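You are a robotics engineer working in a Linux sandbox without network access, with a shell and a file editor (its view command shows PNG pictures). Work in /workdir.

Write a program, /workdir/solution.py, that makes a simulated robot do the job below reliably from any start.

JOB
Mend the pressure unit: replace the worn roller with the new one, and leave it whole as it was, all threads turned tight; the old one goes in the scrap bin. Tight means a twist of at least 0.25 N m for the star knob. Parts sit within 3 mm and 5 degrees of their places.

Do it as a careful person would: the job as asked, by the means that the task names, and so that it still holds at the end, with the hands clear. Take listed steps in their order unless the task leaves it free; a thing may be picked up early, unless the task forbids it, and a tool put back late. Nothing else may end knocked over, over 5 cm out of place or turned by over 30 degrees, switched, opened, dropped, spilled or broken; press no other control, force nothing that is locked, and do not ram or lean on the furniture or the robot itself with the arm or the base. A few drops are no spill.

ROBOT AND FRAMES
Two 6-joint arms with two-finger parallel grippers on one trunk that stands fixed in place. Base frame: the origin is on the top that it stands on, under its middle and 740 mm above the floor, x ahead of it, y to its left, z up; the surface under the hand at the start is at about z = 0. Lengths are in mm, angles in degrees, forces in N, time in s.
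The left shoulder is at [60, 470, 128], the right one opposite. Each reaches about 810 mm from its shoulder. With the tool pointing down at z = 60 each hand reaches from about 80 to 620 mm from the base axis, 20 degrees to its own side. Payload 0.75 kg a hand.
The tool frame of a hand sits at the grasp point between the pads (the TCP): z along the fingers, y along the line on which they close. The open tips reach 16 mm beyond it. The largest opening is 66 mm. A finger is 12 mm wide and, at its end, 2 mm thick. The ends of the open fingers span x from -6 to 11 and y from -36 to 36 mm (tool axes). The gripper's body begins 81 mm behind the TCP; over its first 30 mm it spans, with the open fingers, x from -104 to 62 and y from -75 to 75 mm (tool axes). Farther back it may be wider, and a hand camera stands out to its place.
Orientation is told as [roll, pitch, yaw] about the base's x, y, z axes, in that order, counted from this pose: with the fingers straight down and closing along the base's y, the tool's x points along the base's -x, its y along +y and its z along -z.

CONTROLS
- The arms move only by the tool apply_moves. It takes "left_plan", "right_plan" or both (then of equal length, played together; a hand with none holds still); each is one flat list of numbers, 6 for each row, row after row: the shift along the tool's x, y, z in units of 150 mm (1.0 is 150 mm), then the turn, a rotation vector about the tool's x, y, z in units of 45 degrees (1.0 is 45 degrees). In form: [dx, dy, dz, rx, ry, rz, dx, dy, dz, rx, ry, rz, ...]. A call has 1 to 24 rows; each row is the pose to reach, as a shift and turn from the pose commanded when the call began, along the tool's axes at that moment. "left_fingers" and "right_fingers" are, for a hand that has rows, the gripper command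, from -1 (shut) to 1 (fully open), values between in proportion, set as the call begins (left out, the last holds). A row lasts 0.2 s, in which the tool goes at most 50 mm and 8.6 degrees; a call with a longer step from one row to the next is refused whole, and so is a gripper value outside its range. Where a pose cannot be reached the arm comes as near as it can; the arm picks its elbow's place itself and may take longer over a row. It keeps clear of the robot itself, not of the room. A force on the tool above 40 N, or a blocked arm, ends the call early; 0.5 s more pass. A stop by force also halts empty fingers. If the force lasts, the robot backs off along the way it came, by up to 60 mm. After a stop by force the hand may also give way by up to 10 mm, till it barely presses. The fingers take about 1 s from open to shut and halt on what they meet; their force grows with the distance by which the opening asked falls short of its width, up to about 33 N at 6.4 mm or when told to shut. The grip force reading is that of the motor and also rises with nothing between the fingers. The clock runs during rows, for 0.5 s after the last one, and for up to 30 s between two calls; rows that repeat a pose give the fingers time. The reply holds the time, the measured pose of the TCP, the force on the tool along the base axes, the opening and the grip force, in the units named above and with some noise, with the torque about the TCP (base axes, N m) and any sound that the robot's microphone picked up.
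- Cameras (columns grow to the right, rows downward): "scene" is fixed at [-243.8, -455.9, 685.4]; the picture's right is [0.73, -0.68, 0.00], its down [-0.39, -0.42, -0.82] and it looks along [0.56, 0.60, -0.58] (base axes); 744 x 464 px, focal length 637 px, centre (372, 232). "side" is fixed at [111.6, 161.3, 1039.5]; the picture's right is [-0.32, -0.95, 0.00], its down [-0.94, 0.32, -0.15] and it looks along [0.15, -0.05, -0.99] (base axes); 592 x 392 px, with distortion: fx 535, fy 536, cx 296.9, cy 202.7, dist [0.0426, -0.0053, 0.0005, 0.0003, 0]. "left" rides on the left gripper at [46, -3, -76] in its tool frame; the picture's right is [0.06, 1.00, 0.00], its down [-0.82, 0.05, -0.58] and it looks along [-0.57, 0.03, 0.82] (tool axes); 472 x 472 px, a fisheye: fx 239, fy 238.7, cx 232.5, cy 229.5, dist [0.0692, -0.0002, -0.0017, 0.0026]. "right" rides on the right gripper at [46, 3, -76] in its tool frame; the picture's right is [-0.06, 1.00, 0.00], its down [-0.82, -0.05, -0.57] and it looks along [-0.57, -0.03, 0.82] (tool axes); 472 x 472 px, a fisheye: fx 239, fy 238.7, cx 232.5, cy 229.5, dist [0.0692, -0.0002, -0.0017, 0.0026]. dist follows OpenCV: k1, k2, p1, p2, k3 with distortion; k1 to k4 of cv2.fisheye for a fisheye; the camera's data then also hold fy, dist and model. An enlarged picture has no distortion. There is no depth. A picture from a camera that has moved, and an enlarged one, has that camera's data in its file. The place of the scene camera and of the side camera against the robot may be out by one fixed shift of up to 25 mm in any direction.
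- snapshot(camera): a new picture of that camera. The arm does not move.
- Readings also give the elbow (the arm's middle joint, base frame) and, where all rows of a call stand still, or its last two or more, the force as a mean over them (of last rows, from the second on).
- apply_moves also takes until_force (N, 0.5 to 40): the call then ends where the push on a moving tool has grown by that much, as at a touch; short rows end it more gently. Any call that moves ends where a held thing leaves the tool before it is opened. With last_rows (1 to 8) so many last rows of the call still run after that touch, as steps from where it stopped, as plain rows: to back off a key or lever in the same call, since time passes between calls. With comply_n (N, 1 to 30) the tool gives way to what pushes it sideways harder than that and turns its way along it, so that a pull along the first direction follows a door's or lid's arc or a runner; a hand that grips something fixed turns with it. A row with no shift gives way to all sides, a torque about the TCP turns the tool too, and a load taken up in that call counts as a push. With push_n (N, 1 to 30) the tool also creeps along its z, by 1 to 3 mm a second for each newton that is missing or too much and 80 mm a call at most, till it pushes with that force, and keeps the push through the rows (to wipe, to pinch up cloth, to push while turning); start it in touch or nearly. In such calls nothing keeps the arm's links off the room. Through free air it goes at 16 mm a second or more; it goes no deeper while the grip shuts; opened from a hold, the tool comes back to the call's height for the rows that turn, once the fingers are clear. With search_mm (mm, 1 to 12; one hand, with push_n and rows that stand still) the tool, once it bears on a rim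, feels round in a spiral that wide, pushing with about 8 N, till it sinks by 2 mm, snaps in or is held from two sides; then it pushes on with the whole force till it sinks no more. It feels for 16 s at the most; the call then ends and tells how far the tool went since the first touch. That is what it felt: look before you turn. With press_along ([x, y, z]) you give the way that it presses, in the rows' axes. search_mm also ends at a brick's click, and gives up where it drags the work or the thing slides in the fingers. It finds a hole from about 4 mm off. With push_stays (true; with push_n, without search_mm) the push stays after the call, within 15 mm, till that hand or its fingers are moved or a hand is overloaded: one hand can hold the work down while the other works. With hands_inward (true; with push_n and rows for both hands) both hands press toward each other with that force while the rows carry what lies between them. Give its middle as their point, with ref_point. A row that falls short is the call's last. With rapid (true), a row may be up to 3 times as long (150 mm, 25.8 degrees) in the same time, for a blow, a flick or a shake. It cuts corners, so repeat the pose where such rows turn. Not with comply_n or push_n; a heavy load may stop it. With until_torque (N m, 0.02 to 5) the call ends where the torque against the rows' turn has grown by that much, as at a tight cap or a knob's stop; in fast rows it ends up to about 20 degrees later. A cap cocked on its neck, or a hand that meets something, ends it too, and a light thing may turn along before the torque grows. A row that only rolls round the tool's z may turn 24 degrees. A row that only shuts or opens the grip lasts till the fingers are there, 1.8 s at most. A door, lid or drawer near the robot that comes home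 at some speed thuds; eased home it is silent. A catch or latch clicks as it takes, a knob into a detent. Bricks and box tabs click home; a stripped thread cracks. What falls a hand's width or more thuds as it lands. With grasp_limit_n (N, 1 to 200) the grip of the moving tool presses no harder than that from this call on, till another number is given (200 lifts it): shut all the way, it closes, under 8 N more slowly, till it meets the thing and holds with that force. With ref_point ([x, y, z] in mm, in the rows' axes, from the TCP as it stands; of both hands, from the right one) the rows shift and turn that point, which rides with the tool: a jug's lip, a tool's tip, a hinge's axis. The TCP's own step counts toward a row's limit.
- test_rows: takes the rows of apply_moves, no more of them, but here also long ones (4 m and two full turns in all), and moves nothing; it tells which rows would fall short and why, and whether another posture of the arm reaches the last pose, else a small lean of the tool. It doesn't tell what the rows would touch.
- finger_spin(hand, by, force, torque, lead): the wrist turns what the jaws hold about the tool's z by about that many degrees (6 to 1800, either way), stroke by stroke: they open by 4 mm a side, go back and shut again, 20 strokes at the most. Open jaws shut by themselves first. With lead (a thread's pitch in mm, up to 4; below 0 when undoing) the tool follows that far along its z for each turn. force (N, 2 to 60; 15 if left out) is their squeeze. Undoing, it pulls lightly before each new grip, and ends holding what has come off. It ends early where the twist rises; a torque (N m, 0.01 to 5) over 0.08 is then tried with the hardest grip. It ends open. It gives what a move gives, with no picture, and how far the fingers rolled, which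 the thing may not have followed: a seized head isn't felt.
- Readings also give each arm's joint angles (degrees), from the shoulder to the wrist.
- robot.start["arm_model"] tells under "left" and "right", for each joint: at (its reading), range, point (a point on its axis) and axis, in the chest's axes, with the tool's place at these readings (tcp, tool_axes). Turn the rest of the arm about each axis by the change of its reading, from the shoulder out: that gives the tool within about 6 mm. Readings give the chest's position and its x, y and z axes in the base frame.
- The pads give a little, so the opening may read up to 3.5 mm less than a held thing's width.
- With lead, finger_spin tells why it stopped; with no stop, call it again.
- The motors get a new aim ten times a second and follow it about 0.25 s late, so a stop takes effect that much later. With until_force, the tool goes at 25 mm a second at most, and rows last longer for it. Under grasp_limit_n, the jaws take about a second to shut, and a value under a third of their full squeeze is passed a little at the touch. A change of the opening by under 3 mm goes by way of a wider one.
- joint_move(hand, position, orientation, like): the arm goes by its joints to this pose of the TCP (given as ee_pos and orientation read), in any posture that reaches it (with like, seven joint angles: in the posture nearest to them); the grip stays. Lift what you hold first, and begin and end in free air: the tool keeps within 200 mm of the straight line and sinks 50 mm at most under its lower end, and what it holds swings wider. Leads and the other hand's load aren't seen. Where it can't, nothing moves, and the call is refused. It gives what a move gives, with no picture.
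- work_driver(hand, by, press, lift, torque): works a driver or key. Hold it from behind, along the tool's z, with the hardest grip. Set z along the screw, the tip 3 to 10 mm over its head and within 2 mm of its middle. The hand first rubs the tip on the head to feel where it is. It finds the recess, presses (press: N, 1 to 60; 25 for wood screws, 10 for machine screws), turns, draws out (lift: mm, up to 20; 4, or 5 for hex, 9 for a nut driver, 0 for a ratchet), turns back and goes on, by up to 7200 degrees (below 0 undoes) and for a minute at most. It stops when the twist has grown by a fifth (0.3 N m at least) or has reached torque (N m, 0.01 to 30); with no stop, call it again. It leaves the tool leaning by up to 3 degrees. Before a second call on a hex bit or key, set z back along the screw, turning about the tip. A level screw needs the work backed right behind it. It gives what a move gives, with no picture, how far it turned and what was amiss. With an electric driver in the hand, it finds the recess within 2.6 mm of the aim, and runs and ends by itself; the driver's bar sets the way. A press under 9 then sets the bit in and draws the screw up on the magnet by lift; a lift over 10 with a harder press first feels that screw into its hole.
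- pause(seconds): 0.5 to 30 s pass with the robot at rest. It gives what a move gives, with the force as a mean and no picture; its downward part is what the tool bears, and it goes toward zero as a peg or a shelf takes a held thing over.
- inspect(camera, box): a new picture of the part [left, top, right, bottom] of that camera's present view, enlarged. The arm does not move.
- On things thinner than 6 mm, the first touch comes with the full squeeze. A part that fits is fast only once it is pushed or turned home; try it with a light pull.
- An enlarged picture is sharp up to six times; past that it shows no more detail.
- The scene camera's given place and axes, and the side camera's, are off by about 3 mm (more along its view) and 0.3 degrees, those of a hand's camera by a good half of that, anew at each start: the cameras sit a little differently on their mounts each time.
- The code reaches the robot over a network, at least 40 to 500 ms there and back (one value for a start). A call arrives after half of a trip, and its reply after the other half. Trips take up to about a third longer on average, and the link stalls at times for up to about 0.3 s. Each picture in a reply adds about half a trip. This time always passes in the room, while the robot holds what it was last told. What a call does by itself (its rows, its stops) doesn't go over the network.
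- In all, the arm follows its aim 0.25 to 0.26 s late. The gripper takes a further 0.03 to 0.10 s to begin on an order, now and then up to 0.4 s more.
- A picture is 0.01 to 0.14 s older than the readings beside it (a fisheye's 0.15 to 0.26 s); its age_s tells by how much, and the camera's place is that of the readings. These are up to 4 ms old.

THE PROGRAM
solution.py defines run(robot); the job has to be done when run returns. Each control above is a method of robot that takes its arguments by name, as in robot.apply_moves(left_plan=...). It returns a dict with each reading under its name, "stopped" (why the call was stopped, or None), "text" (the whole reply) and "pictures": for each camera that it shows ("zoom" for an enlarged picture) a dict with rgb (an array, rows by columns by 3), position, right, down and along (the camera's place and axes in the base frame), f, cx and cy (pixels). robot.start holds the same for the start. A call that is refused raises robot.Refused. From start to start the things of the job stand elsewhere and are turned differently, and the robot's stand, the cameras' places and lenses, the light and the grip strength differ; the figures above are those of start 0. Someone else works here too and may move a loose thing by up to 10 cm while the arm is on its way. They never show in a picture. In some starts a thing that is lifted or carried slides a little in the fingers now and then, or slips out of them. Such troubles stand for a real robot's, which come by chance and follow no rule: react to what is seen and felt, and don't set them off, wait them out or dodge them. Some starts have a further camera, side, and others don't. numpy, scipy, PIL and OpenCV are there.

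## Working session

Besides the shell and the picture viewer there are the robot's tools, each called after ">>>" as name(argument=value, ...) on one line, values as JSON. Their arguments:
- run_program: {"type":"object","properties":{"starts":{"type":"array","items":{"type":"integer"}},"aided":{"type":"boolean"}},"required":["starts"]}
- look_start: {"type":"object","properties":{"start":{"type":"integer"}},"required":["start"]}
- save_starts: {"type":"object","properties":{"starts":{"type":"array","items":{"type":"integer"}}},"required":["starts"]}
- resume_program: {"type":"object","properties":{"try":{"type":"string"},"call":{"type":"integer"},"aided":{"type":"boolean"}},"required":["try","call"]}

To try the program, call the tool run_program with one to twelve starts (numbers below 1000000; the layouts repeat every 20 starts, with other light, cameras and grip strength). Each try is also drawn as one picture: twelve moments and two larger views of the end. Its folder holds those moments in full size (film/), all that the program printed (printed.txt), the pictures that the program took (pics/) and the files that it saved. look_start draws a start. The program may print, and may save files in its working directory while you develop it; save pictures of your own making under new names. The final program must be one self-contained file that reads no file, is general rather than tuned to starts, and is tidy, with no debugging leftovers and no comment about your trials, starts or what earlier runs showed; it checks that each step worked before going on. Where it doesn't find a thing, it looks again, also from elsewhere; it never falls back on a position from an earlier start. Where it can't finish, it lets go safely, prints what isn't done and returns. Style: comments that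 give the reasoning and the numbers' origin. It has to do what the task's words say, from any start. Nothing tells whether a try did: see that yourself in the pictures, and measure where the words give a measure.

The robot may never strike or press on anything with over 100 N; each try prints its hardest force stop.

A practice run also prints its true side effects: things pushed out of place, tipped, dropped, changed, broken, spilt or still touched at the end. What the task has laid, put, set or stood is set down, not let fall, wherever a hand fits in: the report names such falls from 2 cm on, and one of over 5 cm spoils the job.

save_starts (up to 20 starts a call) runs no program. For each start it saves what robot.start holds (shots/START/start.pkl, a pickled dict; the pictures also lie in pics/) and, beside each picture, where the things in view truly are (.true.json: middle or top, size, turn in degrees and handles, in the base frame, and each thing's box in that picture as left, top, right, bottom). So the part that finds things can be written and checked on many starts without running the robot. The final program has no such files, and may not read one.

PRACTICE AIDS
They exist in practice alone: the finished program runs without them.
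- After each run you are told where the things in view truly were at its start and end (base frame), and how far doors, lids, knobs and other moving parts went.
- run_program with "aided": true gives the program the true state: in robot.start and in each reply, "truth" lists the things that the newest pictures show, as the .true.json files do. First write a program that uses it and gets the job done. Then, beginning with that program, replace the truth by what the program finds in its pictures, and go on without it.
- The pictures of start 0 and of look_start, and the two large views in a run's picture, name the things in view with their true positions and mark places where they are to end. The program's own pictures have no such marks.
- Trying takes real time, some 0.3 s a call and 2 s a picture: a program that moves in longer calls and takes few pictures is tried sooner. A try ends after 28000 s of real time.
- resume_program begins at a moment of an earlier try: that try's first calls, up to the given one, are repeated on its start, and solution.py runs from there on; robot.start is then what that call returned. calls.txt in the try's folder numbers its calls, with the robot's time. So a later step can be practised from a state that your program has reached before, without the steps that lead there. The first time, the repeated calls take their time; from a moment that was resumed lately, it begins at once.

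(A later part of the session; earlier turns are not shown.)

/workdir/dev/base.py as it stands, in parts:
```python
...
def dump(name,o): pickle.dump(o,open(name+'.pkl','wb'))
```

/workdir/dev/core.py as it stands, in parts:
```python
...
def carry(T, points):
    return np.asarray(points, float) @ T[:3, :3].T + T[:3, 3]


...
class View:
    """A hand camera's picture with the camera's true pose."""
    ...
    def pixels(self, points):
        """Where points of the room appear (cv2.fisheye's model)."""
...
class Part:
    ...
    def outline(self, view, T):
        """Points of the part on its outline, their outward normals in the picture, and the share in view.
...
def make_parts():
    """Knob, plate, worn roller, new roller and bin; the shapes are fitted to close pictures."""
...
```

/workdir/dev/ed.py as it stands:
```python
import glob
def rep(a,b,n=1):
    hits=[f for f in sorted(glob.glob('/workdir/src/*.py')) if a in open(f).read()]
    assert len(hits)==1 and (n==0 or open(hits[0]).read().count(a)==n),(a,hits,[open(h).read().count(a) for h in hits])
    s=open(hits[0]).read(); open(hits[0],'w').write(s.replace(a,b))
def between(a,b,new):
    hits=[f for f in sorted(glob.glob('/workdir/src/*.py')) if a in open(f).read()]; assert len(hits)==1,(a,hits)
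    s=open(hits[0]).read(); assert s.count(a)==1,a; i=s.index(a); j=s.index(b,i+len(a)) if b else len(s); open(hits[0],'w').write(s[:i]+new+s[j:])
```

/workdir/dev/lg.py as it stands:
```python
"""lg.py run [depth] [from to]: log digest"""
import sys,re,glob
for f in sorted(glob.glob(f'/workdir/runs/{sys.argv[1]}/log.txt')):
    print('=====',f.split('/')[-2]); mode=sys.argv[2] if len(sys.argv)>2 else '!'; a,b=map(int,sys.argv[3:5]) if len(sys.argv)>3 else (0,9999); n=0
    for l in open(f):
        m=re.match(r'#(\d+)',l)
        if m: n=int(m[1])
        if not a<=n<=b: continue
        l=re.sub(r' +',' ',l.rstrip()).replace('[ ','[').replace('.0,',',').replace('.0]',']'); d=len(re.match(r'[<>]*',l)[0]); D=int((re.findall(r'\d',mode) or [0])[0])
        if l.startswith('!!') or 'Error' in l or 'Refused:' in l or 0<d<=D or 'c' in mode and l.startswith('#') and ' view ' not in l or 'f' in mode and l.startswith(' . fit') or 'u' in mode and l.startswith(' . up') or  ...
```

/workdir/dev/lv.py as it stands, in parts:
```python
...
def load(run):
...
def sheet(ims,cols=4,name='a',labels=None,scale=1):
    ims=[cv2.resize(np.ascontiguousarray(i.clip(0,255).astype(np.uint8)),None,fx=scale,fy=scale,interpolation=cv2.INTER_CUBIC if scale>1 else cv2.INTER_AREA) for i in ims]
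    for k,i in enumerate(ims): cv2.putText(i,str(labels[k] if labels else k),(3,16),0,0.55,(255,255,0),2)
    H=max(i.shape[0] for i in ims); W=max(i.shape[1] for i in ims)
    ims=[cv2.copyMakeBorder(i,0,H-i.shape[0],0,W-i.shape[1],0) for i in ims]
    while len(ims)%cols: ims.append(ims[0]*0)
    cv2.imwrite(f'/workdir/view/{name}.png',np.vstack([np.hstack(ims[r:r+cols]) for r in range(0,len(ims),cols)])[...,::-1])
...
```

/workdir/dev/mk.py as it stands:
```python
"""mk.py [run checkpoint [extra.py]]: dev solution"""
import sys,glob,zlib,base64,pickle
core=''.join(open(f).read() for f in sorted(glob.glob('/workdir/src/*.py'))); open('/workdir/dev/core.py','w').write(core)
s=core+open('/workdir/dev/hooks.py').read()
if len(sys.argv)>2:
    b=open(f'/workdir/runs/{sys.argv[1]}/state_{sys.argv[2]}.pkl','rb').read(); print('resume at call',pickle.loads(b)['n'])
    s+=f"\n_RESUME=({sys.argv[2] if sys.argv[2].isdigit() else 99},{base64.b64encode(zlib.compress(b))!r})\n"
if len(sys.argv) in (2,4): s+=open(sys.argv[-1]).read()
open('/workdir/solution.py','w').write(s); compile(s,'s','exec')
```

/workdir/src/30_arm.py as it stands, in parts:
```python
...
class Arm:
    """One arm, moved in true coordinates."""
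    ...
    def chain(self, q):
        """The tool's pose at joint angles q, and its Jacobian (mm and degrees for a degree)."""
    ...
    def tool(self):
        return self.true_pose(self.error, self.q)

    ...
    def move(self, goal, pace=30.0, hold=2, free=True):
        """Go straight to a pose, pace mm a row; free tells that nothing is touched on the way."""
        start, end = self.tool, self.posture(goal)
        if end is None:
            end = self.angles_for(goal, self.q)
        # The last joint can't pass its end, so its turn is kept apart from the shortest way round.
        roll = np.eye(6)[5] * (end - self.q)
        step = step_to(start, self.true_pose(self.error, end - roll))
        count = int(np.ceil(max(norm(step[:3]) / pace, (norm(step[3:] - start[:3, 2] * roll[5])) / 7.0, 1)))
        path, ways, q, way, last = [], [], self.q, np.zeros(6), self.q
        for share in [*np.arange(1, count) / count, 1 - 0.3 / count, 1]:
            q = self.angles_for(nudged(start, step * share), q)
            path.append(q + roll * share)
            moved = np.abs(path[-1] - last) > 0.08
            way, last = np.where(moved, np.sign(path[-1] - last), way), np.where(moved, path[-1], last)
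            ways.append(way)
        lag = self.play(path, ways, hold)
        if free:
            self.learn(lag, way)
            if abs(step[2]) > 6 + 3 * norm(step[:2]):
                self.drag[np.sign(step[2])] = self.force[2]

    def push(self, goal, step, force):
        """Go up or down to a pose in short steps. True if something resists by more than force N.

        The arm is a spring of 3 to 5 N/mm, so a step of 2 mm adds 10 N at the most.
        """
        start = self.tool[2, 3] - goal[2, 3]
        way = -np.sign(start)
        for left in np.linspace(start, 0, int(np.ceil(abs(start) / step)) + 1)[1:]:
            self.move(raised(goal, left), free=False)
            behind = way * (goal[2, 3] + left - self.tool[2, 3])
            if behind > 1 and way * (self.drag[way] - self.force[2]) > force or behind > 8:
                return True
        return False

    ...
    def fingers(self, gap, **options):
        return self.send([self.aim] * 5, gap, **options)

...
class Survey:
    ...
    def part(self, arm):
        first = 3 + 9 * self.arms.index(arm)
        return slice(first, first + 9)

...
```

```bash
cd /workdir && python3 dev/lg.py '008_start0' 4cf 82 153 | cut -c1-190;  python3 dev/lg.py '008_start2' 4cf 157 166 | cut -c1-190
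```

```text
===== 008_start0
#82 186.1 l {plan: 19} -> [329.8 153.8 110.6] [-0.3 0.3 116.7] F[4.6 -4.8 -7.2] Tz -0.07 gap 35.2
>>> push [329.8 153.8 124.6] 2 9 #82 t186.1
#83 187.8 l {plan: 4} -> [329.8 153.8 110.7] [-0.3 0.3 116.7] F[-1.7 2.0 -16.3] Tz 0.05 gap 35.2
<<< push True
>>> let_go left #83 t187.8
#84 188.9 l {plan: 1} -> [329.7 153.7 110.6] [-0.3 0.3 116.7] F[-1.5 1.8 -4.6] Tz 0.0 gap 35.2
#85 191.2 l {plan: 5, fingers: 1.0} -> [329.8 153.4 110.9] [-0.4 0.3 116.7] F[-2.8 2.1 -1.9] Tz -0.01 gap 65.8
>>> grip_knob -138 #85 t191.2
#86 195.6 l {plan: 18} -> [329.8 153.4 111] [0.1 0.5 177.1] F[-0.2 0.3 -0.6] Tz 0.05 gap 65.8
 . fit v 15 star knob 0.87 [-0.0 -0.3 0.1 -0.1 -0.1 -0.7] [330.0 153.1 102.7] z[-0.1 0.1 57.3] yaw 176.2 in hand [0.2 0.3 8.3] true ([330, 150, 103], -63, 0)
>>>> settle [330.0 153.1 110.7] #87 t195.6
<<<< settle True
>>>> close left star knob #87 t195.6
#88 198.7 l {plan: 5, fingers: -1.0} -> [330.0 153.3 111] [0.2 0.5 176.7] F[2.5 -3.5 3.6] Tz -0.01 gap 35.4
#89 203.2 l {plan: 18} -> [329.9 153.5 112.1] [-0.5 0.6 116.4] F[7.2 -9.5 1.4] Tz -0.05 gap 35.4
>>> push [329.9 153.5 126.1] 2 9 #89 t203.2
#90 204.9 l {plan: 4} -> [329.8 154.1 112.7] [-0.5 0.5 116.5] F[-1.6 1.7 -6.9] Tz -0.03 gap 35.4
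#91 206.6 l {plan: 4} -> [330.3 153.9 115] [-0.6 0.5 116.3] F[-1.1 1.6 -7] Tz 0.03 gap 35.4
#92 208.3 l {plan: 4} -> [329.6 153.5 116.3] [-0.4 0.5 116.3] F[-0.4 0.4 -6.5] Tz 0.01 gap 35.4
#93 210.0 l {plan: 4} -> [329.1 153.8 118.3] [-0.3 0.4 116.4] F[-1.0 0.4 -6.3] Tz -0.01 gap 35.4
#94 211.6 l {plan: 4} -> [329.9 154.1 121.4] [-0.6 0.4 116.3] F[2.7 -2.2 -4.3] Tz 0.0 gap 35.4
#95 213.3 l {plan: 4} -> [329.8 153.3 123.4] [-0.4 0.5 116.4] F[-2.7 1.7 -7.2] Tz 0.0 gap 35.4
#96 215.0 l {plan: 4} -> [330.0 154.2 124.5] [-0.3 0.4 116.4] F[-1.2 0.4 -6.6] Tz 0.07 gap 35.4
<<< push False
 . fit v 16 star knob 0.91 [-0.2 -0.0 -0.2 -1.6 -1.0 0.3] [329.9 154.2 116] z[-1.4 1.3 57.3] yaw 116.2 in hand [-0.1 0.1 8.5] true ([330, 151, 116], -123, 2)
>> park left left #97 t215.0
#98 217.4 l {plan: 4} -> [330.4 153.9 142.1] [-0.4 0.3 116.6] F[-0.6 0.8 -6.9] Tz 0.01 gap 35.4
#99 220.2 l {plan: 9} -> [217.4 219.3 148.2] [-0.0 -1.2 80.2] F[5.8 -7.1 -0.1] Tz 0.06 gap 35.4
#100 221.9 l {plan: 4} -> [215.8 218.4 133] [0.1 -1.3 80.1] F[1.1 -1.2 5.6] Tz -0.03 gap 35.4
 . fit v 17 star knob 1.00 [0.0 0.8 -0.8 0.5 -0.1 -0.1] [215.7 219.5 123.7] z[-0.3 -0.4 57.3] yaw 79.8 in hand [-0.8 0.3 9.3] true ([214, 213, 125], -159, 1)
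>>> set_down left [210.0 180.0 12.5] #101 t221.9
#102 224.7 l {plan: 5} -> [210.3 179.5 106.9] [0.7 -0.9 80.3] F[-2.7 8.2 -0.7] Tz -0.05 gap 35.4
#103 226.8 l {plan: 6} -> [209.7 179.7 41.3] [0.6 -0.9 80.2] F[1.2 -0.9 4.7] Tz -0.04 gap 35.4
 . fit v 18 star knob 0.93 [-0.0 0.1 -0.1 0.9 -0.1 0] [209.5 180.8 31.9] z[0.1 -1.0 57.3] yaw 79.9 in hand [-0.9 0.3 9.4] true ([209, 175, 32], -159, 0)
#105 229.5 l {plan: 5} -> [209.9 179.2 28.3] [0.6 -0.1 80.4] F[0.9 -2.6 4.7] Tz -0.04 gap 35.4
>>>> push [210.2 179.1 11.9] 2 6 #105 t229.5
#106 231.2 l {plan: 4} -> [210.0 179.4 25.1] [0.5 -0.0 80.4] F[0.6 -0.1 3.2] Tz 0.04 gap 35.4
#107 232.8 l {plan: 4} -> [211.2 178.0 25.2] [0.2 0.3 80.3] F[2.5 -3.8 0.8] Tz -0.01 gap 35.4
#108 234.5 l {plan: 4} -> [210.4 179.9 22.6] [0.2 -0.0 80.2] F[1.3 -1.2 3.5] Tz -0.04 gap 35.4
#109 236.2 l {plan: 4} -> [210.0 179.8 21.3] [0.5 0.1 80.1] F[-1.5 1.7 7.6] Tz -0.02 gap 35.4
#110 237.9 l {plan: 4} -> [210.0 179.6 21.3] [0.4 0.1 80.2] F[-2.4 5.6 11] Tz -0.02 gap 35.4
<<<< push True
>>>> let_go left #110 t237.9
#111 239.0 l {plan: 1} -> [210.2 179.4 21.3] [0.3 0.1 80.2] F[-1.0 1.4 0.2] Tz 0.03 gap 35.4
#112 241.3 l {plan: 5, fingers: 1.0} -> [210.2 179.2 21.5] [0.4 0.2 80.1] F[-0.3 0.3 -1] Tz 0.03 gap 66.0
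#113 243.5 l {plan: 7} -> [210.8 179.5 68.3] [0.1 0.4 80.2] F[-0.9 1.2 -7.1] Tz 0.05 gap 66.0
> take_off_plate #113 t243.5
>> lift_off bridge plate #113 t243.5
>>> inspect bridge plate #113 t243.5
#114 245.6 l {plan: 6} -> [211.3 179.4 138.9] [0.0 0.4 80.6] F[-0.7 0.8 -6.6] Tz 0.02 gap 66.0
#115 248.1 l {plan: 8} -> [330.4 158.0 138.9] [0.2 -0.3 88.3] F[-7.6 7.9 -4.7] Tz 0.05 gap 66.0
 . fit v 19 bridge plate 0.95 [-0.1 0.2 -0.9 -0.1 0.1 0.1] [330.0 153.7 78.1] z[0.1 0.1 57.3] yaw -91.3 in hand [4.5 0.0 60.5] true ([330, 150, 79], -90, 0)
#117 250.6 l {plan: 4} -> [329.2 157.6 127.5] [0.1 -0.1 88.7] F[0.8 -0.1 4.7] Tz -0.01 gap 66.0
>>> settle [330.1 156.5 91.5] #117 t250.6
#118 253.1 l {plan: 8} -> [330.6 156.3 91.2] [0.1 -0.0 88.3] F[1.4 -1.5 4.8] Tz -0.06 gap 66.0
<<< settle True
>>> close left bridge plate #118 t253.1
#119 255.6 l {plan: 5, fingers: -1.0} -> [330.2 156.6 89.6] [0.1 -0.0 88.3] F[0.1 -0.1 6.4] Tz -0.04 gap 29.6
>>> push [330.1 156.5 117.5] 5 14 #119 t255.6
#120 257.3 l {plan: 4} -> [329.9 157.2 90.8] [0.2 -0.1 88.7] F[0.8 -1.0 -8.9] Tz -0.01 gap 29.6
#121 258.9 l {plan: 4} -> [330.0 157.1 95.8] [0.2 -0.4 88.7] F[-0.1 0.5 -8.7] Tz -0.04 gap 29.6
#122 260.6 l {plan: 4} -> [329.2 157.1 100.9] [0.5 -0.5 88.8] F[-2.0 0.1 -8.1] Tz 0.03 gap 29.6
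#123 262.2 l {plan: 4} -> [329.5 157.7 104.8] [0.4 -0.4 88.6] F[-0.5 -0.5 -8.1] Tz 0.07 gap 29.6
#124 263.9 l {plan: 4} -> [330.1 157.1 111.1] [0.3 -0.5 88.6] F[-1.3 1.1 -7.3] Tz 0.08 gap 29.6
#125 265.7 l {plan: 4} -> [329.5 157.0 114.3] [0.4 -0.4 88.7] F[-1.6 0.7 -8.1] Tz 0.01 gap 29.6
<<< push False
 . fit v 20 bridge plate 0.98 [-0.3 -0.5 0.1 0.4 -0.1 -0.1] [329.1 153.6 102.9] z[0.4 -0.6 57.3] yaw -91.0 in hand [3.5 0.2 11.4] true ([329, 150, 104], -90, 0)
>> park left left #126 t265.7
#127 268.0 l {plan: 4} -> [329.0 157.5 138.2] [0.5 -0.8 88.8] F[-0.6 1.2 -7.6] Tz 0.09 gap 29.6
#128 271.3 l {plan: 12} -> [336.8 418.0 145] [-0.5 0.2 79.8] F[8.4 -2.4 1.3] Tz 0.01 gap 29.6
#129 272.9 l {plan: 4} -> [337.2 417.4 127.7] [-0.3 0.2 79.8] F[1.8 -0.4 4] Tz -0.04 gap 29.6
 . fit v 21 bridge plate 1.00 [0.1 0.1 -1.4 -0.1 0.1 -0.2] [336.4 414.1 115] z[-0.2 0.1 57.3] yaw -100.1 in hand [3.4 0.2 12.7] true ([335, 412, 117], -99, 1)
>>> set_down left [330.0 375.0 5] #130 t272.9
#131 275.9 l {plan: 7} -> [328.9 378.2 37.4] [-0.4 0.1 79.6] F[2.6 -0.3 4.2] Tz 0.02 gap 29.6
 . fit v 22 bridge plate 0.97 [0.1 0.5 -3.2 -0.2 -0.1 -0.2] [328.3 375.4 21.5] z[-0.4 0.3 57.3] yaw -100.4 in hand [2.9 0.2 15.9] true ([327, 373, 24], -99, 1)
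#133 278.4 l {plan: 5} -> [331.0 376.5 25.8] [-0.3 -0.2 80] F[2.3 -0.3 3] Tz 0.0 gap 29.6
>>>> push [330.7 377.8 10.9] 2 6 #133 t278.4
#134 280.0 l {plan: 4} -> [330.8 377.7 23.4] [0.1 -0.0 80] F[-3.2 0.4 1.7] Tz -0.03 gap 29.6
#135 281.7 l {plan: 4} -> [331.7 379.0 22.2] [-0.0 -0.4 80] F[2.0 0.4 3.8] Tz 0.01 gap 29.6
#136 283.3 l {plan: 4} -> [331.5 377.9 20.6] [-0.2 -0.1 80] F[1.1 0.5 4.2] Tz -0.05 gap 29.6
#137 285.1 l {plan: 4} -> [331.6 377.5 18.9] [-0.1 -0.1 79.7] F[1.4 -0.2 5.5] Tz -0.09 gap 29.6
#138 286.8 l {plan: 4} -> [331.6 377.5 18.7] [-0.2 -0.1 79.8] F[1.9 -1.6 11.6] Tz -0.17 gap 29.6
<<<< push True
>>>> let_go left #138 t286.8
#139 287.8 l {plan: 1} -> [331.5 377.5 18.7] [-0.2 -0.1 79.8] F[-4.6 0.4 -4.4] Tz 0.04 gap 29.6
#140 290.1 l {plan: 5, fingers: 1.0} -> [331.5 377.7 19] [-0.1 0.1 79.7] F[0.2 -0.5 -0.7] Tz -0.03 gap 65.6
#141 292.5 l {plan: 7} -> [333.2 377.3 64.8] [-0.3 0.1 79.6] F[-0.3 -0.9 -6.3] Tz 0.01 gap 65.6
> scrap_roller #141 t292.5
>> lift_off worn roller #141 t292.5
>>> inspect worn roller #141 t292.5
#142 294.6 l {plan: 6} -> [334.0 375.9 141.9] [-0.6 -0.0 79.6] F[0.5 1.2 -6.3] Tz 0.02 gap 65.6
#143 297.8 l {plan: 12} -> [328.6 114.2 135.4] [0.3 -0.2 88.6] F[-7.0 9.5 -3.8] Tz -0.03 gap 65.6
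#144 299.5 l {plan: 4} -> [329.5 110.8 103.6] [0.2 -0.0 88.7] F[1.9 -2.0 4.9] Tz -0.02 gap 65.6
 . fit v 23 worn roller 0.95 [0.1 0.1 -0.4 0.1 -0.1 1.4] [329.8 108.2 50.1] z[-0.1 -0.1 57.3] yaw -89.8 in hand [2.2 -0.3 53.3] true ([330, 105, 51], -90, 0)
#146 301.8 l {plan: 4} -> [330.2 110.6 93] [-0.1 -0.3 88.9] F[1.8 -1.2 4.2] Tz -0.01 gap 65.6
>>> settle [329.8 111.0 56.5] #146 t301.8
#147 304.3 l {plan: 8} -> [329.6 109.6 56.9] [0.1 0.1 88.7] F[1.2 -2.1 4.7] Tz -0.03 gap 65.6
#148 305.5 l {plan: 2} -> [328.5 111.5 57.7] [0.5 -0.5 88.7] F[-7.4 7.9 -2.5] Tz 0.05 gap 65.6
#149 306.8 l {plan: 2} -> [330.5 110.8 55.8] [0.4 -0.3 88.8] F[-2.9 2.7 1] Tz 0.04 gap 65.6
<<< settle True
>>> close left worn roller #149 t306.8
#150 308.9 l {plan: 5, fingers: -1.0} -> [330.0 110.9 54.2] [0.6 -0.5 88.7] F[-5.7 6.3 3] Tz -0.02 gap 55.5
>>> push [329.8 111.0 119.5] 5 14 #150 t308.9
#151 310.6 l {plan: 4} -> [329.8 111.2 54.4] [0.3 -0.4 88.8] F[9.5 -12.5 -1.8] Tz -0.02 gap 55.5
#152 312.3 l {plan: 4} -> [329.7 111.2 55.6] [0.4 -0.5 88.8] F[4.9 -6.1 -9] Tz 0.05 gap 55.5
#153 314.1 l {plan: 4} -> [329.8 111.3 56.3] [0.4 -0.5 88.8] F[3.6 -5.2 -16] Tz 0.02 gap 55.5
<<< push True
!! 153 lift_off Retry('the worn roller jams on its pin')
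!! CRASH Traceback (most recent call last):
<run_path>.Retry: the worn roller jams on its pin
===== 008_start2
 . fit v 23 worn roller 0.98 [0.0 0.3 -0.7 0.1 -0.3 0.4] [330.4 6.4 49.8] z[-0.3 -0.1 57.3] yaw -90.7 in hand [4.1 -1.3 54.8] true ([330, 5, 51], -90, 0)
#158 292.3 l {plan: 4} -> [329.9 9.2 95] [0.2 -0.1 89.1] F[0.8 -1.5 4.2] Tz 0.02 gap 65.8
>>> settle [330.5 9.1 56.5] #158 t292.3
#159 294.6 l {plan: 8} -> [330.1 9.4 55.2] [0.2 -0.3 89] F[1.7 -2.4 3.9] Tz 0.02 gap 65.8
#160 295.8 l {plan: 2} -> [330.2 9.0 56.1] [0.2 -0.2 88.6] F[-3.2 4.2 -4] Tz -0.02 gap 65.8
<<< settle True
>>> close left worn roller #160 t295.8
#161 297.7 l {plan: 5, fingers: -1.0} -> [330.5 8.9 56.5] [0.1 -0.1 88.6] F[2.4 -3.4 0.3] Tz -0.03 gap 55.7
>>> push [330.5 9.1 119.5] 5 14 #161 t297.7
#162 299.2 l {plan: 4} -> [330.5 8.8 60.2] [0.2 -0.2 89.1] F[2.8 -4.1 -3.4] Tz -0.03 gap 55.7
#163 300.7 l {plan: 4} -> [330.3 9.0 60.7] [0.2 -0.3 89.1] F[-0.4 0.7 -8] Tz -0.02 gap 55.7
#164 302.2 l {plan: 4} -> [330.8 8.9 65.1] [0.3 -0.4 88.8] F[-3.2 4.0 -7.9] Tz 0.05 gap 55.7
#165 303.7 l {plan: 4} -> [330.6 8.9 68.4] [0.4 -0.5 89.1] F[-1.8 1.2 -9.6] Tz -0.03 gap 55.7
#166 305.3 l {plan: 4} -> [330.6 8.9 72.1] [0.5 -0.6 88.7] F[5.5 -10.5 -4.6] Tz 0.03 gap 55.7
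<<< push True
!! 166 lift_off Retry('the worn roller jams on its pin')
!! CRASH Traceback (most recent call last):
<run_path>.Retry: the worn roller jams on its pin
```

```bash
cd /workdir && cat > dev/vf.py <<'E'
"""vf.py run:view ... [z]: views with the fits drawn"""
import sys; sys.path.insert(0,'/workdir/dev')
from core import *
from lv import *
np.set_printoptions(precision=1,suppress=True,linewidth=200,floatmode='fixed')
parts={p.name:p for p in make_parts()}; _c={}
def get(run):
    if run not in _c: _c[run]=load(run)
    return _c[run]
def mk(d): return View(d['pic'],d['tool'],d['mount'],d['gap'],d['table'])
def draw(d,zoom,size=472):
    v=mk(d); M=np.array([[size/472,0,0],[0,size/472,0]]); px=[]
    if d.get('fits'):
        f=max(d['fits'],key=lambda f:f['share']); p=parts[f['name']]; v.tool=f.get('tool',v.tool); px=v.pixels(carry(f['T'],p.outline(v,f['T'])[0]))
        if zoom and len(px): c=(px.max(0)+px.min(0))/2; k=size/(np.ptp(px,axis=0).max()+40); M=np.array([[k,0,size/2-k*c[0]],[0,k,size/2-k*c[1]]])
    im=cv2.warpAffine(255*(v.rgb/255)**.75,M,(size,size),flags=cv2.INTER_CUBIC).clip(0,255).astype(np.uint8)
    for p in px: cv2.circle(im,tuple((M@np.r_[p,1]).round().astype(int).tolist()),1,(0,255,0),-1)
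    return im
if __name__=='__main__':
    A=[a for a in sys.argv[1:] if a!='z']; ims=[]; lab=[]
    for a in A:
        run,ii=a.split(':')
        for i in ii.split(','): ims.append(draw(get(run)[int(i)],'z' in sys.argv)); lab.append(run.split('start')[1]+':'+i)
    sheet(ims,min(4,len(ims)),'a',lab)
E
python3 dev/vf.py 008_start0:20,21,22 z
```

```text
(no output)
```

View /workdir/view/a.png

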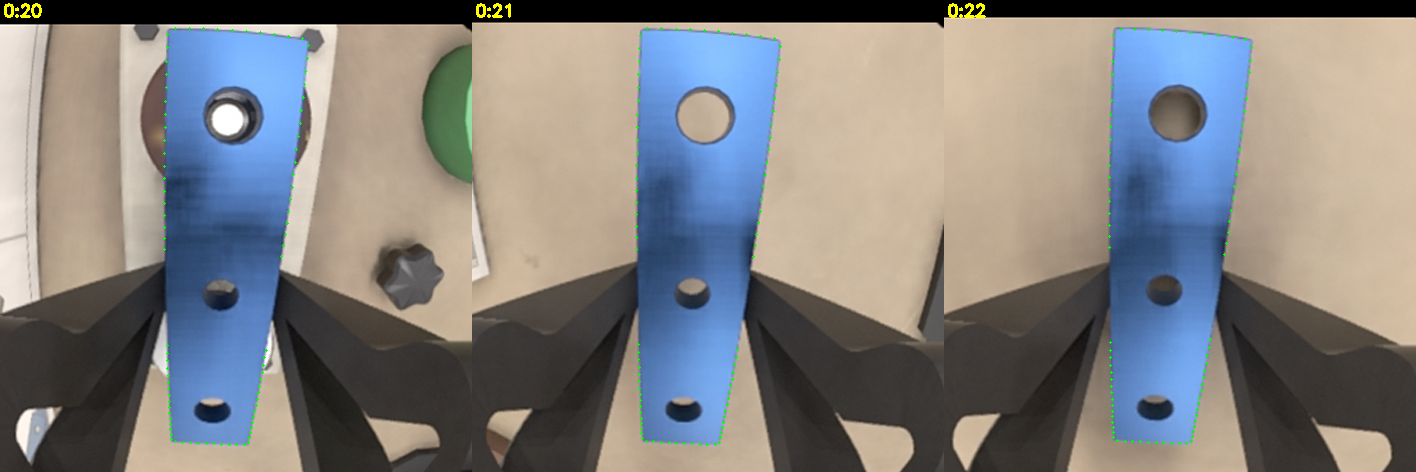

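```bash
cd /workdir && python3 - <<'E'
import sys; sys.path.insert(0,'dev')
from vf import *
V=get('008_start0')
print([(V[i]['pic']['f'],V[i]['pic']['age_s']) for i in (20,21,22)])
g=[V[i]['pic']['rgb'][...,0].astype(np.float32) for i in (20,21,22)]
h=[V[i]['pic']['rgb'][...,0].astype(np.float32) for i in (16,17,18)]
sheet([255*(np.stack(g,-1)/255)**.7,255*(np.stack(h,-1)/255)**.7],2,scale=1.7)
E
python3 dev/lg.py 008_start0 t 126 141
```

```text
[(239.0, 0.2), (239.0, 0.211), (239.0, 0.196)]
===== 008_start0
 TRUTH bridge plate [329, 151, 128] -90.0 1
 TRUTH bridge plate [334, 412, 135] -99.0 1
 TRUTH bridge plate [335, 412, 117] -99.0 1
 TRUTH bridge plate [327, 373, 24] -99.0 1
 TRUTH bridge plate [330, 371, 12] -99.0 1
 TRUTH bridge plate [329, 372, 10] -99.0 1
 TRUTH bridge plate [330, 374, 9] -99.0 1
 TRUTH bridge plate [330, 373, 7] -99.0 1
 TRUTH bridge plate [330, 372, 5] -99.0 1
 TRUTH bridge plate [330, 372, 5] -99.0 0
 TRUTH bridge plate [330, 373, 5] -99.0 0
```

View /workdir/view/a.png

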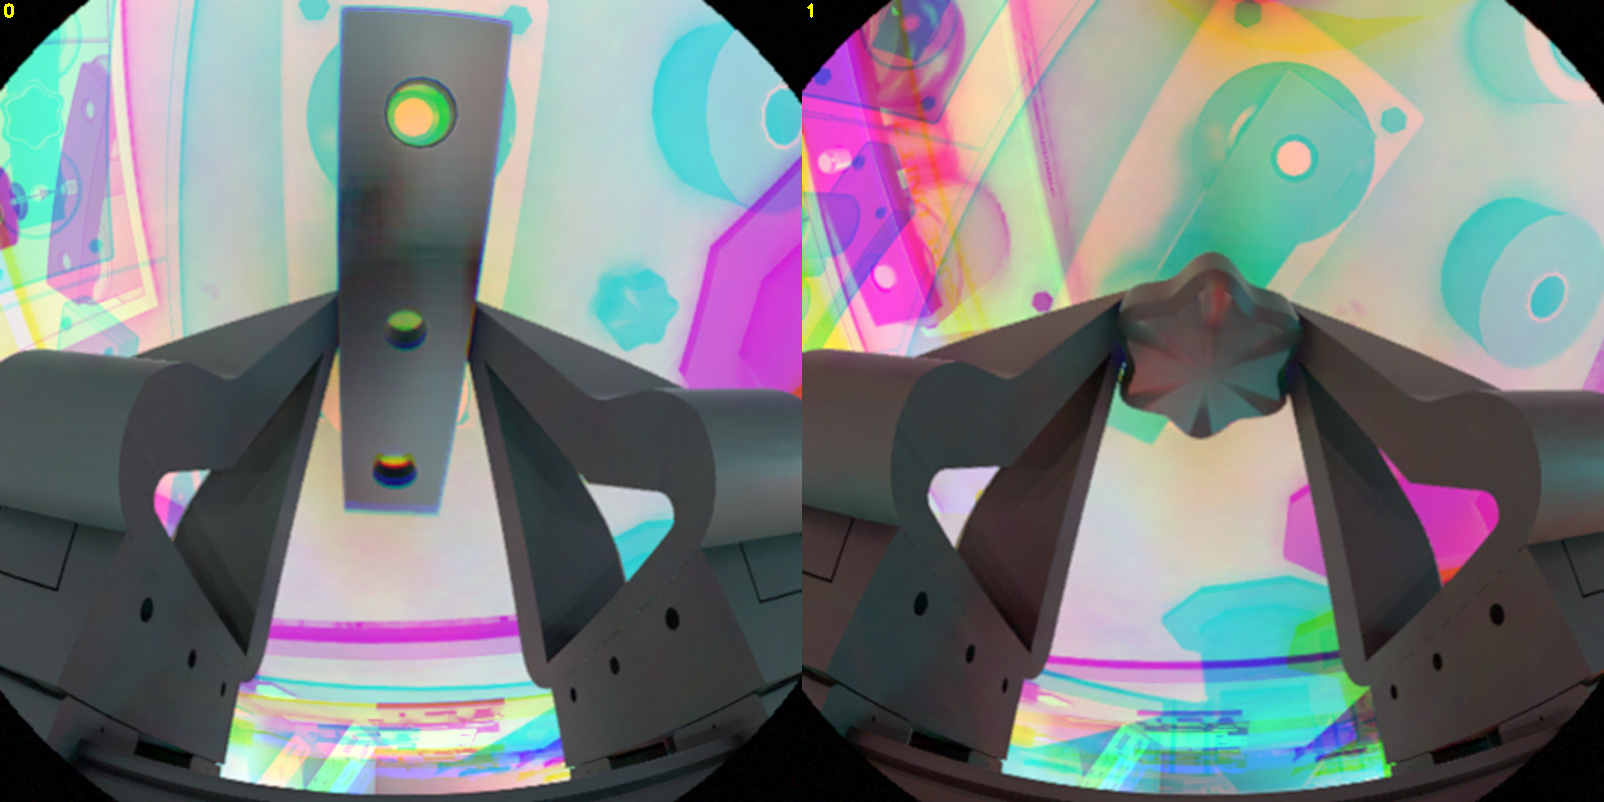

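```bash
cd /workdir/dev && python3 - <<'E'
from ed import *
rep("or behind > 8:","or behind > 18:")
rep("[self.aim] * 5, gap","[self.aim] * 2, gap")
rep("for share in [*np.arange(1, count) / count, 1 - 0.3 / count, 1]:","for share in [*np.arange(1, count) / count, 1 - 0.3 / count, 1][count == 1:]:")
E
cat >> hooks.py <<'E'
_lag=open('lag.pkl','wb'); _play=Arm.play
def play(s,path,ways,hold,**k):
    q0=s.q; r=_play(s,path,ways,hold,**k); _pk.dump(dict(n=_S['n'],side=s.side,q0=q0,q=s.q,goal=path[-1],way=ways[-1],lag=r,hold=hold,rows=len(path),W=np.r_[s.force,s.reply[s.side+'_wrist_torque']],J=s.chain(s.q)[1],part=s.part and s.part.name,z=s.tool[2,3]),_lag); _lag.flush(); return r
Arm.play=play
E
cd .. && python3 dev/mk.py
```

```text
(no output)
```

>>> run_program(starts=[0,2,16,18], aided=true)

```text
start 0: the program ran to its end; ended at 611 s after 345 calls; force stops 0; side effects: pu knob is still touched; picture: runs/009_start0/film.png
truly, at the start (base frame, mm): steel roller middle [330.0, 195.0, 51.0], turned -90.0 degrees; new roller middle [259.0, -19.0, 23.0], turned -175.0 degrees; bridge plate middle [330.0, 150.0, 79.0], turned -90.0 degrees; star knob middle [330.0, 150.0, 96.0], turned -90.0 degrees; worn roller middle [330.0, 105.0, 51.0], turned -90.0 degrees; scrap bin top [337.0, -182.0, 4.0], turned -108.0 degrees; pressure unit base middle [330.0, 150.0, 46.0], turned -90.0 degrees; leaflet middle [543.0, 216.0, 133.0], turned -99.0 degrees; scrap bin middle [337.0, -182.0, 25.0], turned -108.0 degrees; label roll middle [180.0, 70.0, 20.0], turned -90.0 degrees
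truly, at the end (base frame, mm): steel roller middle [330.0, 195.0, 51.0], turned -90.0 degrees; new roller middle [330.0, 105.0, 51.0], turned -81.0 degrees; bridge plate middle [330.0, 150.0, 79.0], turned -90.0 degrees; star knob middle [330.0, 150.0, 108.0], turned -90.0 degrees; worn roller middle [344.0, -186.0, 27.0], turned -160.0 degrees; scrap bin top [338.0, -182.0, 4.0], turned -108.0 degrees; pressure unit base middle [330.0, 150.0, 46.0], turned -90.0 degrees; label roll middle [180.0, 70.0, 20.0], turned -90.0 degrees; leaflet middle [543.0, 216.0, 133.0], turned -99.0 degrees; scrap bin middle [338.0, -182.0, 25.0], turned -108.0 degrees
calls 345 t 610.5 cpu 19

start 2: the program ran to its end; ended at 310 s after 173 calls; force stops 1, the hardest at 40 N; side effects: pu worn is still touched; picture: runs/009_start2/film.png
truly, at the start (base frame, mm): steel roller middle [330.0, 95.0, 51.0], turned -90.0 degrees; new roller middle [281.0, -114.0, 23.0], turned -132.0 degrees; bridge plate middle [330.0, 50.0, 79.0], turned -90.0 degrees; star knob middle [330.0, 50.0, 96.0], turned -90.0 degrees; worn roller middle [330.0, 5.0, 51.0], turned -90.0 degrees; scrap bin top [328.0, -267.0, 4.0], turned -91.0 degrees; pressure unit base middle [330.0, 50.0, 46.0], turned -90.0 degrees; scrap bin middle [328.0, -267.0, 25.0], turned -91.0 degrees; label roll middle [180.0, -30.0, 20.0], turned -90.0 degrees; leaflet middle [514.0, 165.0, 133.0], turned -90.0 degrees
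truly, at the end (base frame, mm): steel roller middle [330.0, 95.0, 51.0], turned -90.0 degrees; new roller middle [281.0, -114.0, 23.0], turned -132.0 degrees; bridge plate middle [311.0, 255.0, 5.0], turned -99.0 degrees; star knob middle [223.0, 106.0, 13.0], turned -99.0 degrees; worn roller middle [329.0, 12.0, 105.0], turned -86.0 degrees; scrap bin top [328.0, -267.0, 4.0], turned -91.0 degrees; pressure unit base middle [330.0, 50.0, 46.0], turned -90.0 degrees; label roll middle [180.0, -30.0, 20.0], turned -90.0 degrees; leaflet middle [514.0, 165.0, 133.0], turned -90.0 degrees; scrap bin middle [328.0, -267.0, 25.0], turned -91.0 degrees
^^^^^^^^^^^^^^^^^^^^^^^^^^^^^^^^^^^^^^^^^^^^^^^
  File "solution.py", line 610, in send
    raise Retry(reply["stopped"])
<run_path>.Retry: stopped in row 3 (left hand): the force on the tool passed its limit at 40 N (the readings are from after the stop); the commanded pose is now the measured one

calls 173 t 309.5 cpu 9

start 16: the program ran to its end; ended at 263 s after 150 calls; force stops 0; side effects: pu worn is still touched; picture: runs/009_start16/film.png
truly, at the start (base frame, mm): steel roller middle [330.0, 195.0, 51.0], turned -90.0 degrees; new roller middle [454.0, -60.0, 23.0], turned -9.0 degrees; bridge plate middle [330.0, 150.0, 79.0], turned -90.0 degrees; star knob middle [330.0, 150.0, 96.0], turned -90.0 degrees; worn roller middle [330.0, 105.0, 51.0], turned -90.0 degrees; scrap bin top [393.0, -207.0, 4.0], turned -118.0 degrees; scrap bin middle [393.0, -207.0, 25.0], turned -118.0 degrees; pressure unit base middle [330.0, 150.0, 46.0], turned -90.0 degrees; label roll middle [180.0, 70.0, 20.0], turned -90.0 degrees; leaflet middle [609.0, 230.0, 133.0], turned -91.0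 degrees
truly, at the end (base frame, mm): steel roller middle [330.0, 195.0, 51.0], turned -90.0 degrees; new roller middle [454.0, -60.0, 23.0], turned -9.0 degrees; bridge plate middle [331.0, 359.0, 5.0], turned -81.0 degrees; star knob middle [210.0, 191.0, 13.0], turned -100.0 degrees; worn roller middle [330.0, 105.0, 64.0], turned -90.0 degrees; scrap bin top [393.0, -207.0, 4.0], turned -118.0 degrees; pressure unit base middle [330.0, 150.0, 46.0], turned -90.0 degrees; label roll middle [180.0, 70.0, 20.0], turned -90.0 degrees; leaflet middle [609.0, 230.0, 133.0], turned -91.0 degrees; scrap bin middle [393.0, -207.0, 25.0], turned -118.0 degrees
lution.py", line 1200, in scrap_roller
    self.lift_off(self.worn)
    ~~~~~~~~~~~~~^^^^^^^^^^^
  File "solution.py", line 1293, in g
    r=f(s,*a,**k)
  File "solution.py", line 1121, in lift_off
    raise Retry(f"the {part.name} jams on its pin")
<run_path>.Retry: the worn roller jams on its pin

calls 150 t 262.5 cpu 8

start 18: the program ran to its end; ended at 226 s after 123 calls; force stops 0; side effects: none; picture: runs/009_start18/film.png
truly, at the start (base frame, mm): steel roller middle [330.0, 195.0, 51.0], turned -90.0 degrees; new roller middle [422.0, -67.0, 23.0], turned -6.0 degrees; bridge plate middle [330.0, 150.0, 79.0], turned -90.0 degrees; star knob middle [330.0, 150.0, 96.0], turned -90.0 degrees; worn roller middle [330.0, 105.0, 51.0], turned -90.0 degrees; scrap bin top [294.0, -75.0, 4.0], turned -89.0 degrees; scrap bin middle [294.0, -75.0, 25.0], turned -89.0 degrees; pressure unit base middle [330.0, 150.0, 46.0], turned -90.0 degrees; label roll middle [180.0, 70.0, 20.0], turned -90.0 degrees; leaflet middle [627.0, 152.0, 133.0], turned -91.0 degrees
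truly, at the end (base frame, mm): steel roller middle [330.0, 195.0, 51.0], turned -90.0 degrees; new roller middle [422.0, -67.0, 23.0], turned -6.0 degrees; bridge plate middle [330.0, 150.0, 79.0], turned -90.0 degrees; star knob middle [209.0, 184.0, 13.0], turned -99.0 degrees; worn roller middle [330.0, 105.0, 51.0], turned -90.0 degrees; scrap bin top [294.0, -75.0, 4.0], turned -89.0 degrees; pressure unit base middle [330.0, 150.0, 46.0], turned -90.0 degrees; label roll middle [180.0, 70.0, 20.0], turned -90.0 degrees; scrap bin middle [294.0, -75.0, 25.0], turned -89.0 degrees; leaflet middle [627.0, 152.0, 133.0], turned -91.0 degrees
s[-1:] * hold], **options)
    ~~~~~~~~~^^^^^^^^^^^^^^^^^^^^^^^^^^^^^^^^^^^^^^^^^^^^^^^^^^^^^^^^^^^^^^^^
  File "solution.py", line 610, in send
    raise Retry(reply["stopped"])
<run_path>.Retry: stopped in row 3 (left hand): the held thing left the tool; the commanded pose is now the measured one

calls 123 t 226.3 cpu 8
```

```bash
cd /workdir; python3 dev/lg.py '009*' 1 | head -100
```

```text
===== 009_start0
> survey_table #0 t0.0
> take_off_knob #21 t48.5
> take_off_plate #113 t237.0
> scrap_roller #144 t294.6
> fit_roller #209 t405.6
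> fit_plate #292 t529.0
> fit_knob #328 t583.5
===== 009_start16
> survey_table #0 t0.0
> take_off_knob #19 t37.2
> take_off_plate #109 t198.3
> scrap_roller #137 t243.2
!! 150 lift_off Retry('the worn roller jams on its pin')
!! CRASH Traceback (most recent call last):
<run_path>.Retry: the worn roller jams on its pin
===== 009_start18
> survey_table #0 t0.0
> take_off_knob #21 t40.9
> take_off_plate #110 t200.5
!! 123 stopped in row 3 (left hand): the held thing left the tool; the commanded pose is now the measured one
!! 123 push Retry('stopped in row 3 (left hand): the held thing left the tool; the commanded pose is now the measured one')
!! CRASH Traceback (most recent call last):
<run_path>.Retry: stopped in row 3 (left hand): the held thing left the tool; the commanded pose is now the measured one
===== 009_start2
> survey_table #0 t0.0
> take_off_knob #21 t42.6
> take_off_plate #119 t225.0
> scrap_roller #147 t273.4
!! 173 stops so far: 1, the hardest at 40 N stopped in row 3 (left hand): the force on the tool passed its limit at 40 N (the readings are from after the stop); the commanded pose is now the measured one
!! 173 park Retry('stopped in row 3 (left hand): the force on the tool passed its limit at 40 N (the readings are from after the stop); the commanded pose is now the measured one')
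!! CRASH Traceback (most recent call last):
<run_path>.Retry: stopped in row 3 (left hand): the force on the tool passed its limit at 40 N (the readings are from after the stop); the commanded pose is now the measured one
```

```bash
cd /workdir && python3 dev/lg.py 009_start2 cft 158 173 | cut -c1-150; python3 dev/lg.py 009_start16 cft 144 150| cut -c1-150; python3 dev/lg.py 009_start18 cft 113 123| cut -c1-170
cat > dev/t7.py <<'E'
import pickle,glob,numpy as np,cv2,sys
np.set_printoptions(precision=2,suppress=True,linewidth=200)
ims=[]
for f in sorted(glob.glob(f'/workdir/runs/{sys.argv[1]}/lag.pkl')):
    D=[];h=open(f,'rb')
    while 1:
        try: D.append(pickle.load(h))
        except Exception: break
    D=[d for d in D if d['side']=='left']; row=[]
    for j in (1,2):
      for mode in (0,1):
        im=np.full((260,460,3),255,np.uint8)
        for v in range(-3,3): cv2.line(im,(0,int(100-v*50)),(460,int(100-v*50)),(200,200,200) if v else (0,0,0),1)
        for d in D:
            J=d['J']; r=np.degrees(abs(J[2,j])); tau=np.degrees(J[:3,j])@d['W'][:3]/1000+J[3:,j]@d['W'][3:]
            moved=(d['q']-d['q0'])[j]*d['way'][j]>0.1
            if mode==0 and moved: cv2.circle(im,(int(r*.8),int(100-d['lag'][j]*50)),2,(0,0,255) if d['rows']>2 else (255,0,0),-1)
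            if mode==1 and d['hold']==2: cv2.circle(im,(int(230+tau*30),int(100-d['lag'][j]*50)),2,(0,int(np.clip((r-200)*.8,0,255)),200*int(moved)),-1)
        row.append(im)
    ims.append(np.hstack(row))
cv2.imwrite('/workdir/view/a.png',np.vstack(ims))
E
python3 dev/t7.py '009*'
```

```text
===== 009_start2
#158 290.6 l {plan: 2, fingers: -1.0} -> [330.9 9.2 56.3] [0.0 -0.2 88.9] F[-2.2 6.3 0.3] Tz -0.03 gap 55.6
 TRUTH worn roller [330, 5, 54] -90.0 0
#159 291.9 l {plan: 3} -> [330.9 8.9 59.6] [0.1 -0.3 88.7] F[-1.6 4.9 -7.7] Tz -0.01 gap 55.6
 TRUTH worn roller [330, 5, 57] -90.0 0
#160 293.2 l {plan: 3} -> [331.1 9.2 62.5] [0.2 -0.4 88.6] F[-2.0 4.2 -7.8] Tz 0.0 gap 55.6
 TRUTH worn roller [330, 5, 60] -90.0 0
#161 294.6 l {plan: 3} -> [331.0 9.1 66.4] [0.3 -0.6 88.6] F[-1.8 3.3 -8.1] Tz 0.0 gap 55.6
 TRUTH worn roller [330, 5, 66] -90.0 1
#162 295.9 l {plan: 3} -> [331.2 9.1 72.3] [0.4 -0.7 88.6] F[-3.0 7.3 -9.4] Tz 0.01 gap 55.6
 TRUTH worn roller [330, 5, 67] -90.0 1
#163 297.2 l {plan: 3} -> [331.1 9.3 72.7] [0.4 -0.7 88.9] F[3.7 -4.1 -7.4] Tz 0.0 gap 55.6
 TRUTH worn roller [330, 5, 73] -90.0 1
#164 298.5 l {plan: 3} -> [331.2 8.9 78.8] [0.5 -0.8 88.8] F[-1.9 2.9 -8.1] Tz 0.0 gap 55.6
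 TRUTH worn roller [330, 5, 74] -90.0 1
#165 299.8 l {plan: 3} -> [331.2 9.1 79.4] [0.5 -0.9 88.8] F[2.2 -3.7 -9.8] Tz 0.01 gap 55.6
 TRUTH worn roller [330, 5, 81] -90.0 1
#166 301.1 l {plan: 3} -> [331.0 9.1 86.6] [0.6 -1.0 88.8] F[-0.5 1.8 -8.8] Tz 0.0 gap 55.6
 TRUTH worn roller [330, 5, 83] -90.0 1
#167 302.5 l {plan: 3} -> [330.9 9.2 89.2] [0.5 -1.1 88.8] F[0.9 -1.8 -11.4] Tz 0.0 gap 55.6
 TRUTH worn roller [330, 5, 89] -90.0 1
#168 303.8 l {plan: 3} -> [331.0 9.1 94.5] [0.6 -1.1 88.8] F[0.4 -0.2 -9.9] Tz 0.03 gap 55.6
 TRUTH worn roller [330, 5, 91] -90.0 1
#169 305.1 l {plan: 3} -> [331.0 9.1 96.8] [0.6 -1.1 88.8] F[2.1 -2.2 -11.8] Tz 0.01 gap 55.6
 TRUTH worn roller [330, 5, 96] -90.0 1
#170 306.4 l {plan: 3} -> [330.9 9.1 102.3] [0.6 -1.2 88.9] F[1.2 -2.0 -10.4] Tz 0.0 gap 55.6
 TRUTH worn roller [330, 5, 101] -90.0 1
#171 307.8 l {plan: 3} -> [330.9 9.0 107] [0.7 -1.2 88.6] F[2.8 -4.4 -9.6] Tz 0.01 gap 55.6
 . fit v 24 worn roller 0.98 [-0.2 0.1 0.1 -0.4 -0.1 -0] [330.6 6.0 100.6] z[0.4 -0.6 57.3] yaw -91.5 in hand [3.2 0.2 6.4] true ([330, 5, 101], -90, 
 TRUTH worn roller [329, 13, 105] -86.0 21
#173 309.5 l {plan: 5} -> [330.3 15.2 111.5] [0.9 -2.2 88.8] F[-3.2 7.3 -2.4] Tz 0.0 gap 55.6 stops so far: 1, the hardest at 40 N stopped in row 3 (l
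!! 173 stops so far: 1, the hardest at 40 N stopped in row 3 (left hand): the force on the tool passed its limit at 40 N (the readings are from after 
!! 173 park Retry('stopped in row 3 (left hand): the force on the tool passed its limit at 40 N (the readings are from after the stop); the commanded 
!! CRASH Traceback (most recent call last):
===== 009_start16
#144 255.2 l {plan: 2, fingers: -1.0} -> [331.7 108.9 56] [-0.1 -0.1 89.7] F[-2.0 2.4 4.3] Tz 0.01 gap 55.8
 TRUTH worn roller [330, 105, 52] -90.0 0
#145 256.4 l {plan: 3} -> [331.9 108.9 57.3] [0.1 -0.2 89.7] F[0.1 0.3 -6.7] Tz -0.01 gap 55.8
 TRUTH worn roller [330, 105, 53] -90.0 0
#146 257.6 l {plan: 3} -> [331.9 109.1 58.6] [0.2 -0.3 89.7] F[0.0 0.3 -10.9] Tz 0.01 gap 55.8
 TRUTH worn roller [330, 105, 56] -90.0 1
#147 258.8 l {plan: 3} -> [332.0 108.9 61.3] [0.3 -0.4 89.7] F[1.0 -0.4 -11.4] Tz -0.02 gap 55.8
 TRUTH worn roller [330, 105, 59] -90.0 1
#148 260.1 l {plan: 3} -> [332.1 108.8 64.3] [0.6 -0.6 89.9] F[1.1 -1.4 -16.9] Tz -0.08 gap 55.8
 TRUTH worn roller [330, 105, 61] -90.0 1
#149 261.3 l {plan: 3} -> [332.0 108.7 66.6] [0.7 -0.8 89.9] F[2.2 -3.5 -19.2] Tz -0.03 gap 55.8
 TRUTH worn roller [330, 105, 64] -90.0 1
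#150 262.5 l {plan: 3} -> [332.0 108.5 69.2] [0.8 -1.0 89.9] F[2.8 -3.2 -22.9] Tz -0.01 gap 55.8
!! 150 lift_off Retry('the worn roller jams on its pin')
!! CRASH Traceback (most recent call last):
===== 009_start18
#113 213.3 l {plan: 24} -> [330.8 159.1 140.3] [0.1 -0.3 89.1] F[-8.1 7.8 -3.3] Tz 0.01 gap 65.8
 . fit v 19 bridge plate 0.93 [-0.0 -0.3 -1.0 -0.3 0.1 0.4] [330.1 155.4 78] z[0.1 0.3 57.3] yaw -90.4 in hand [4.0 0.6 62.1] true ([330, 150, 79], -90, 0)
#115 215.0 l {plan: 3} -> [330.3 159.0 129.4] [0.0 -0.1 89.5] F[1.3 -1.0 4.1] Tz -0.06 gap 65.8
#116 217.2 l {plan: 8} -> [329.9 159.0 91] [0.0 -0.1 89.3] F[1.8 -0.2 5] Tz 0.0 gap 65.8
#117 218.8 l {plan: 2, fingers: -1.0} -> [329.8 159.3 88.9] [0.0 -0.1 89.3] F[-3.5 5.4 -0.3] Tz 0.0 gap 29.9
 TRUTH bridge plate [330, 150, 82] -90.0 0
#118 220.0 l {plan: 3} -> [330.4 159.1 91.9] [0.1 -0.2 89.3] F[-0.5 1.3 -7.4] Tz 0.03 gap 29.9
 TRUTH bridge plate [330, 150, 85] -90.0 0
#119 221.3 l {plan: 3} -> [329.9 159.0 94.5] [0.4 -0.3 89.4] F[2.1 -2.2 -6.9] Tz -0.01 gap 29.9
 TRUTH bridge plate [330, 150, 89] -90.0 0
#120 222.5 l {plan: 3} -> [329.8 159.2 98.2] [0.4 -0.4 89.1] F[-0.7 -0.1 -7.2] Tz 0.06 gap 29.9
 TRUTH bridge plate [330, 150, 79] -90.0 0
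#121 223.7 l {plan: 3} -> [330.1 159.0 104.6] [0.3 -0.3 89.2] F[-1.3 1.2 -6.5] Tz 0.02 gap 7.2
#122 224.9 l {plan: 3} -> [330.0 159.2 105.1] [0.4 -0.4 89.2] F[-0.6 0.2 -15.4] Tz 0.05 gap 7.2
#123 226.3 l {plan: 3} -> [330.2 159.8 115] [0.2 -0.4 89.2] F[-1.9 2.6 -2.6] Tz -0.01 gap 0.1 stopped in row 3 (left hand): the held thing left the tool; the commanded po
!! 123 stopped in row 3 (left hand): the held thing left the tool; the commanded pose is now the measured one
!! 123 push Retry('stopped in row 3 (left hand): the held thing left the tool; the commanded pose is now the measured one')
!! CRASH Traceback (most recent call last):
```

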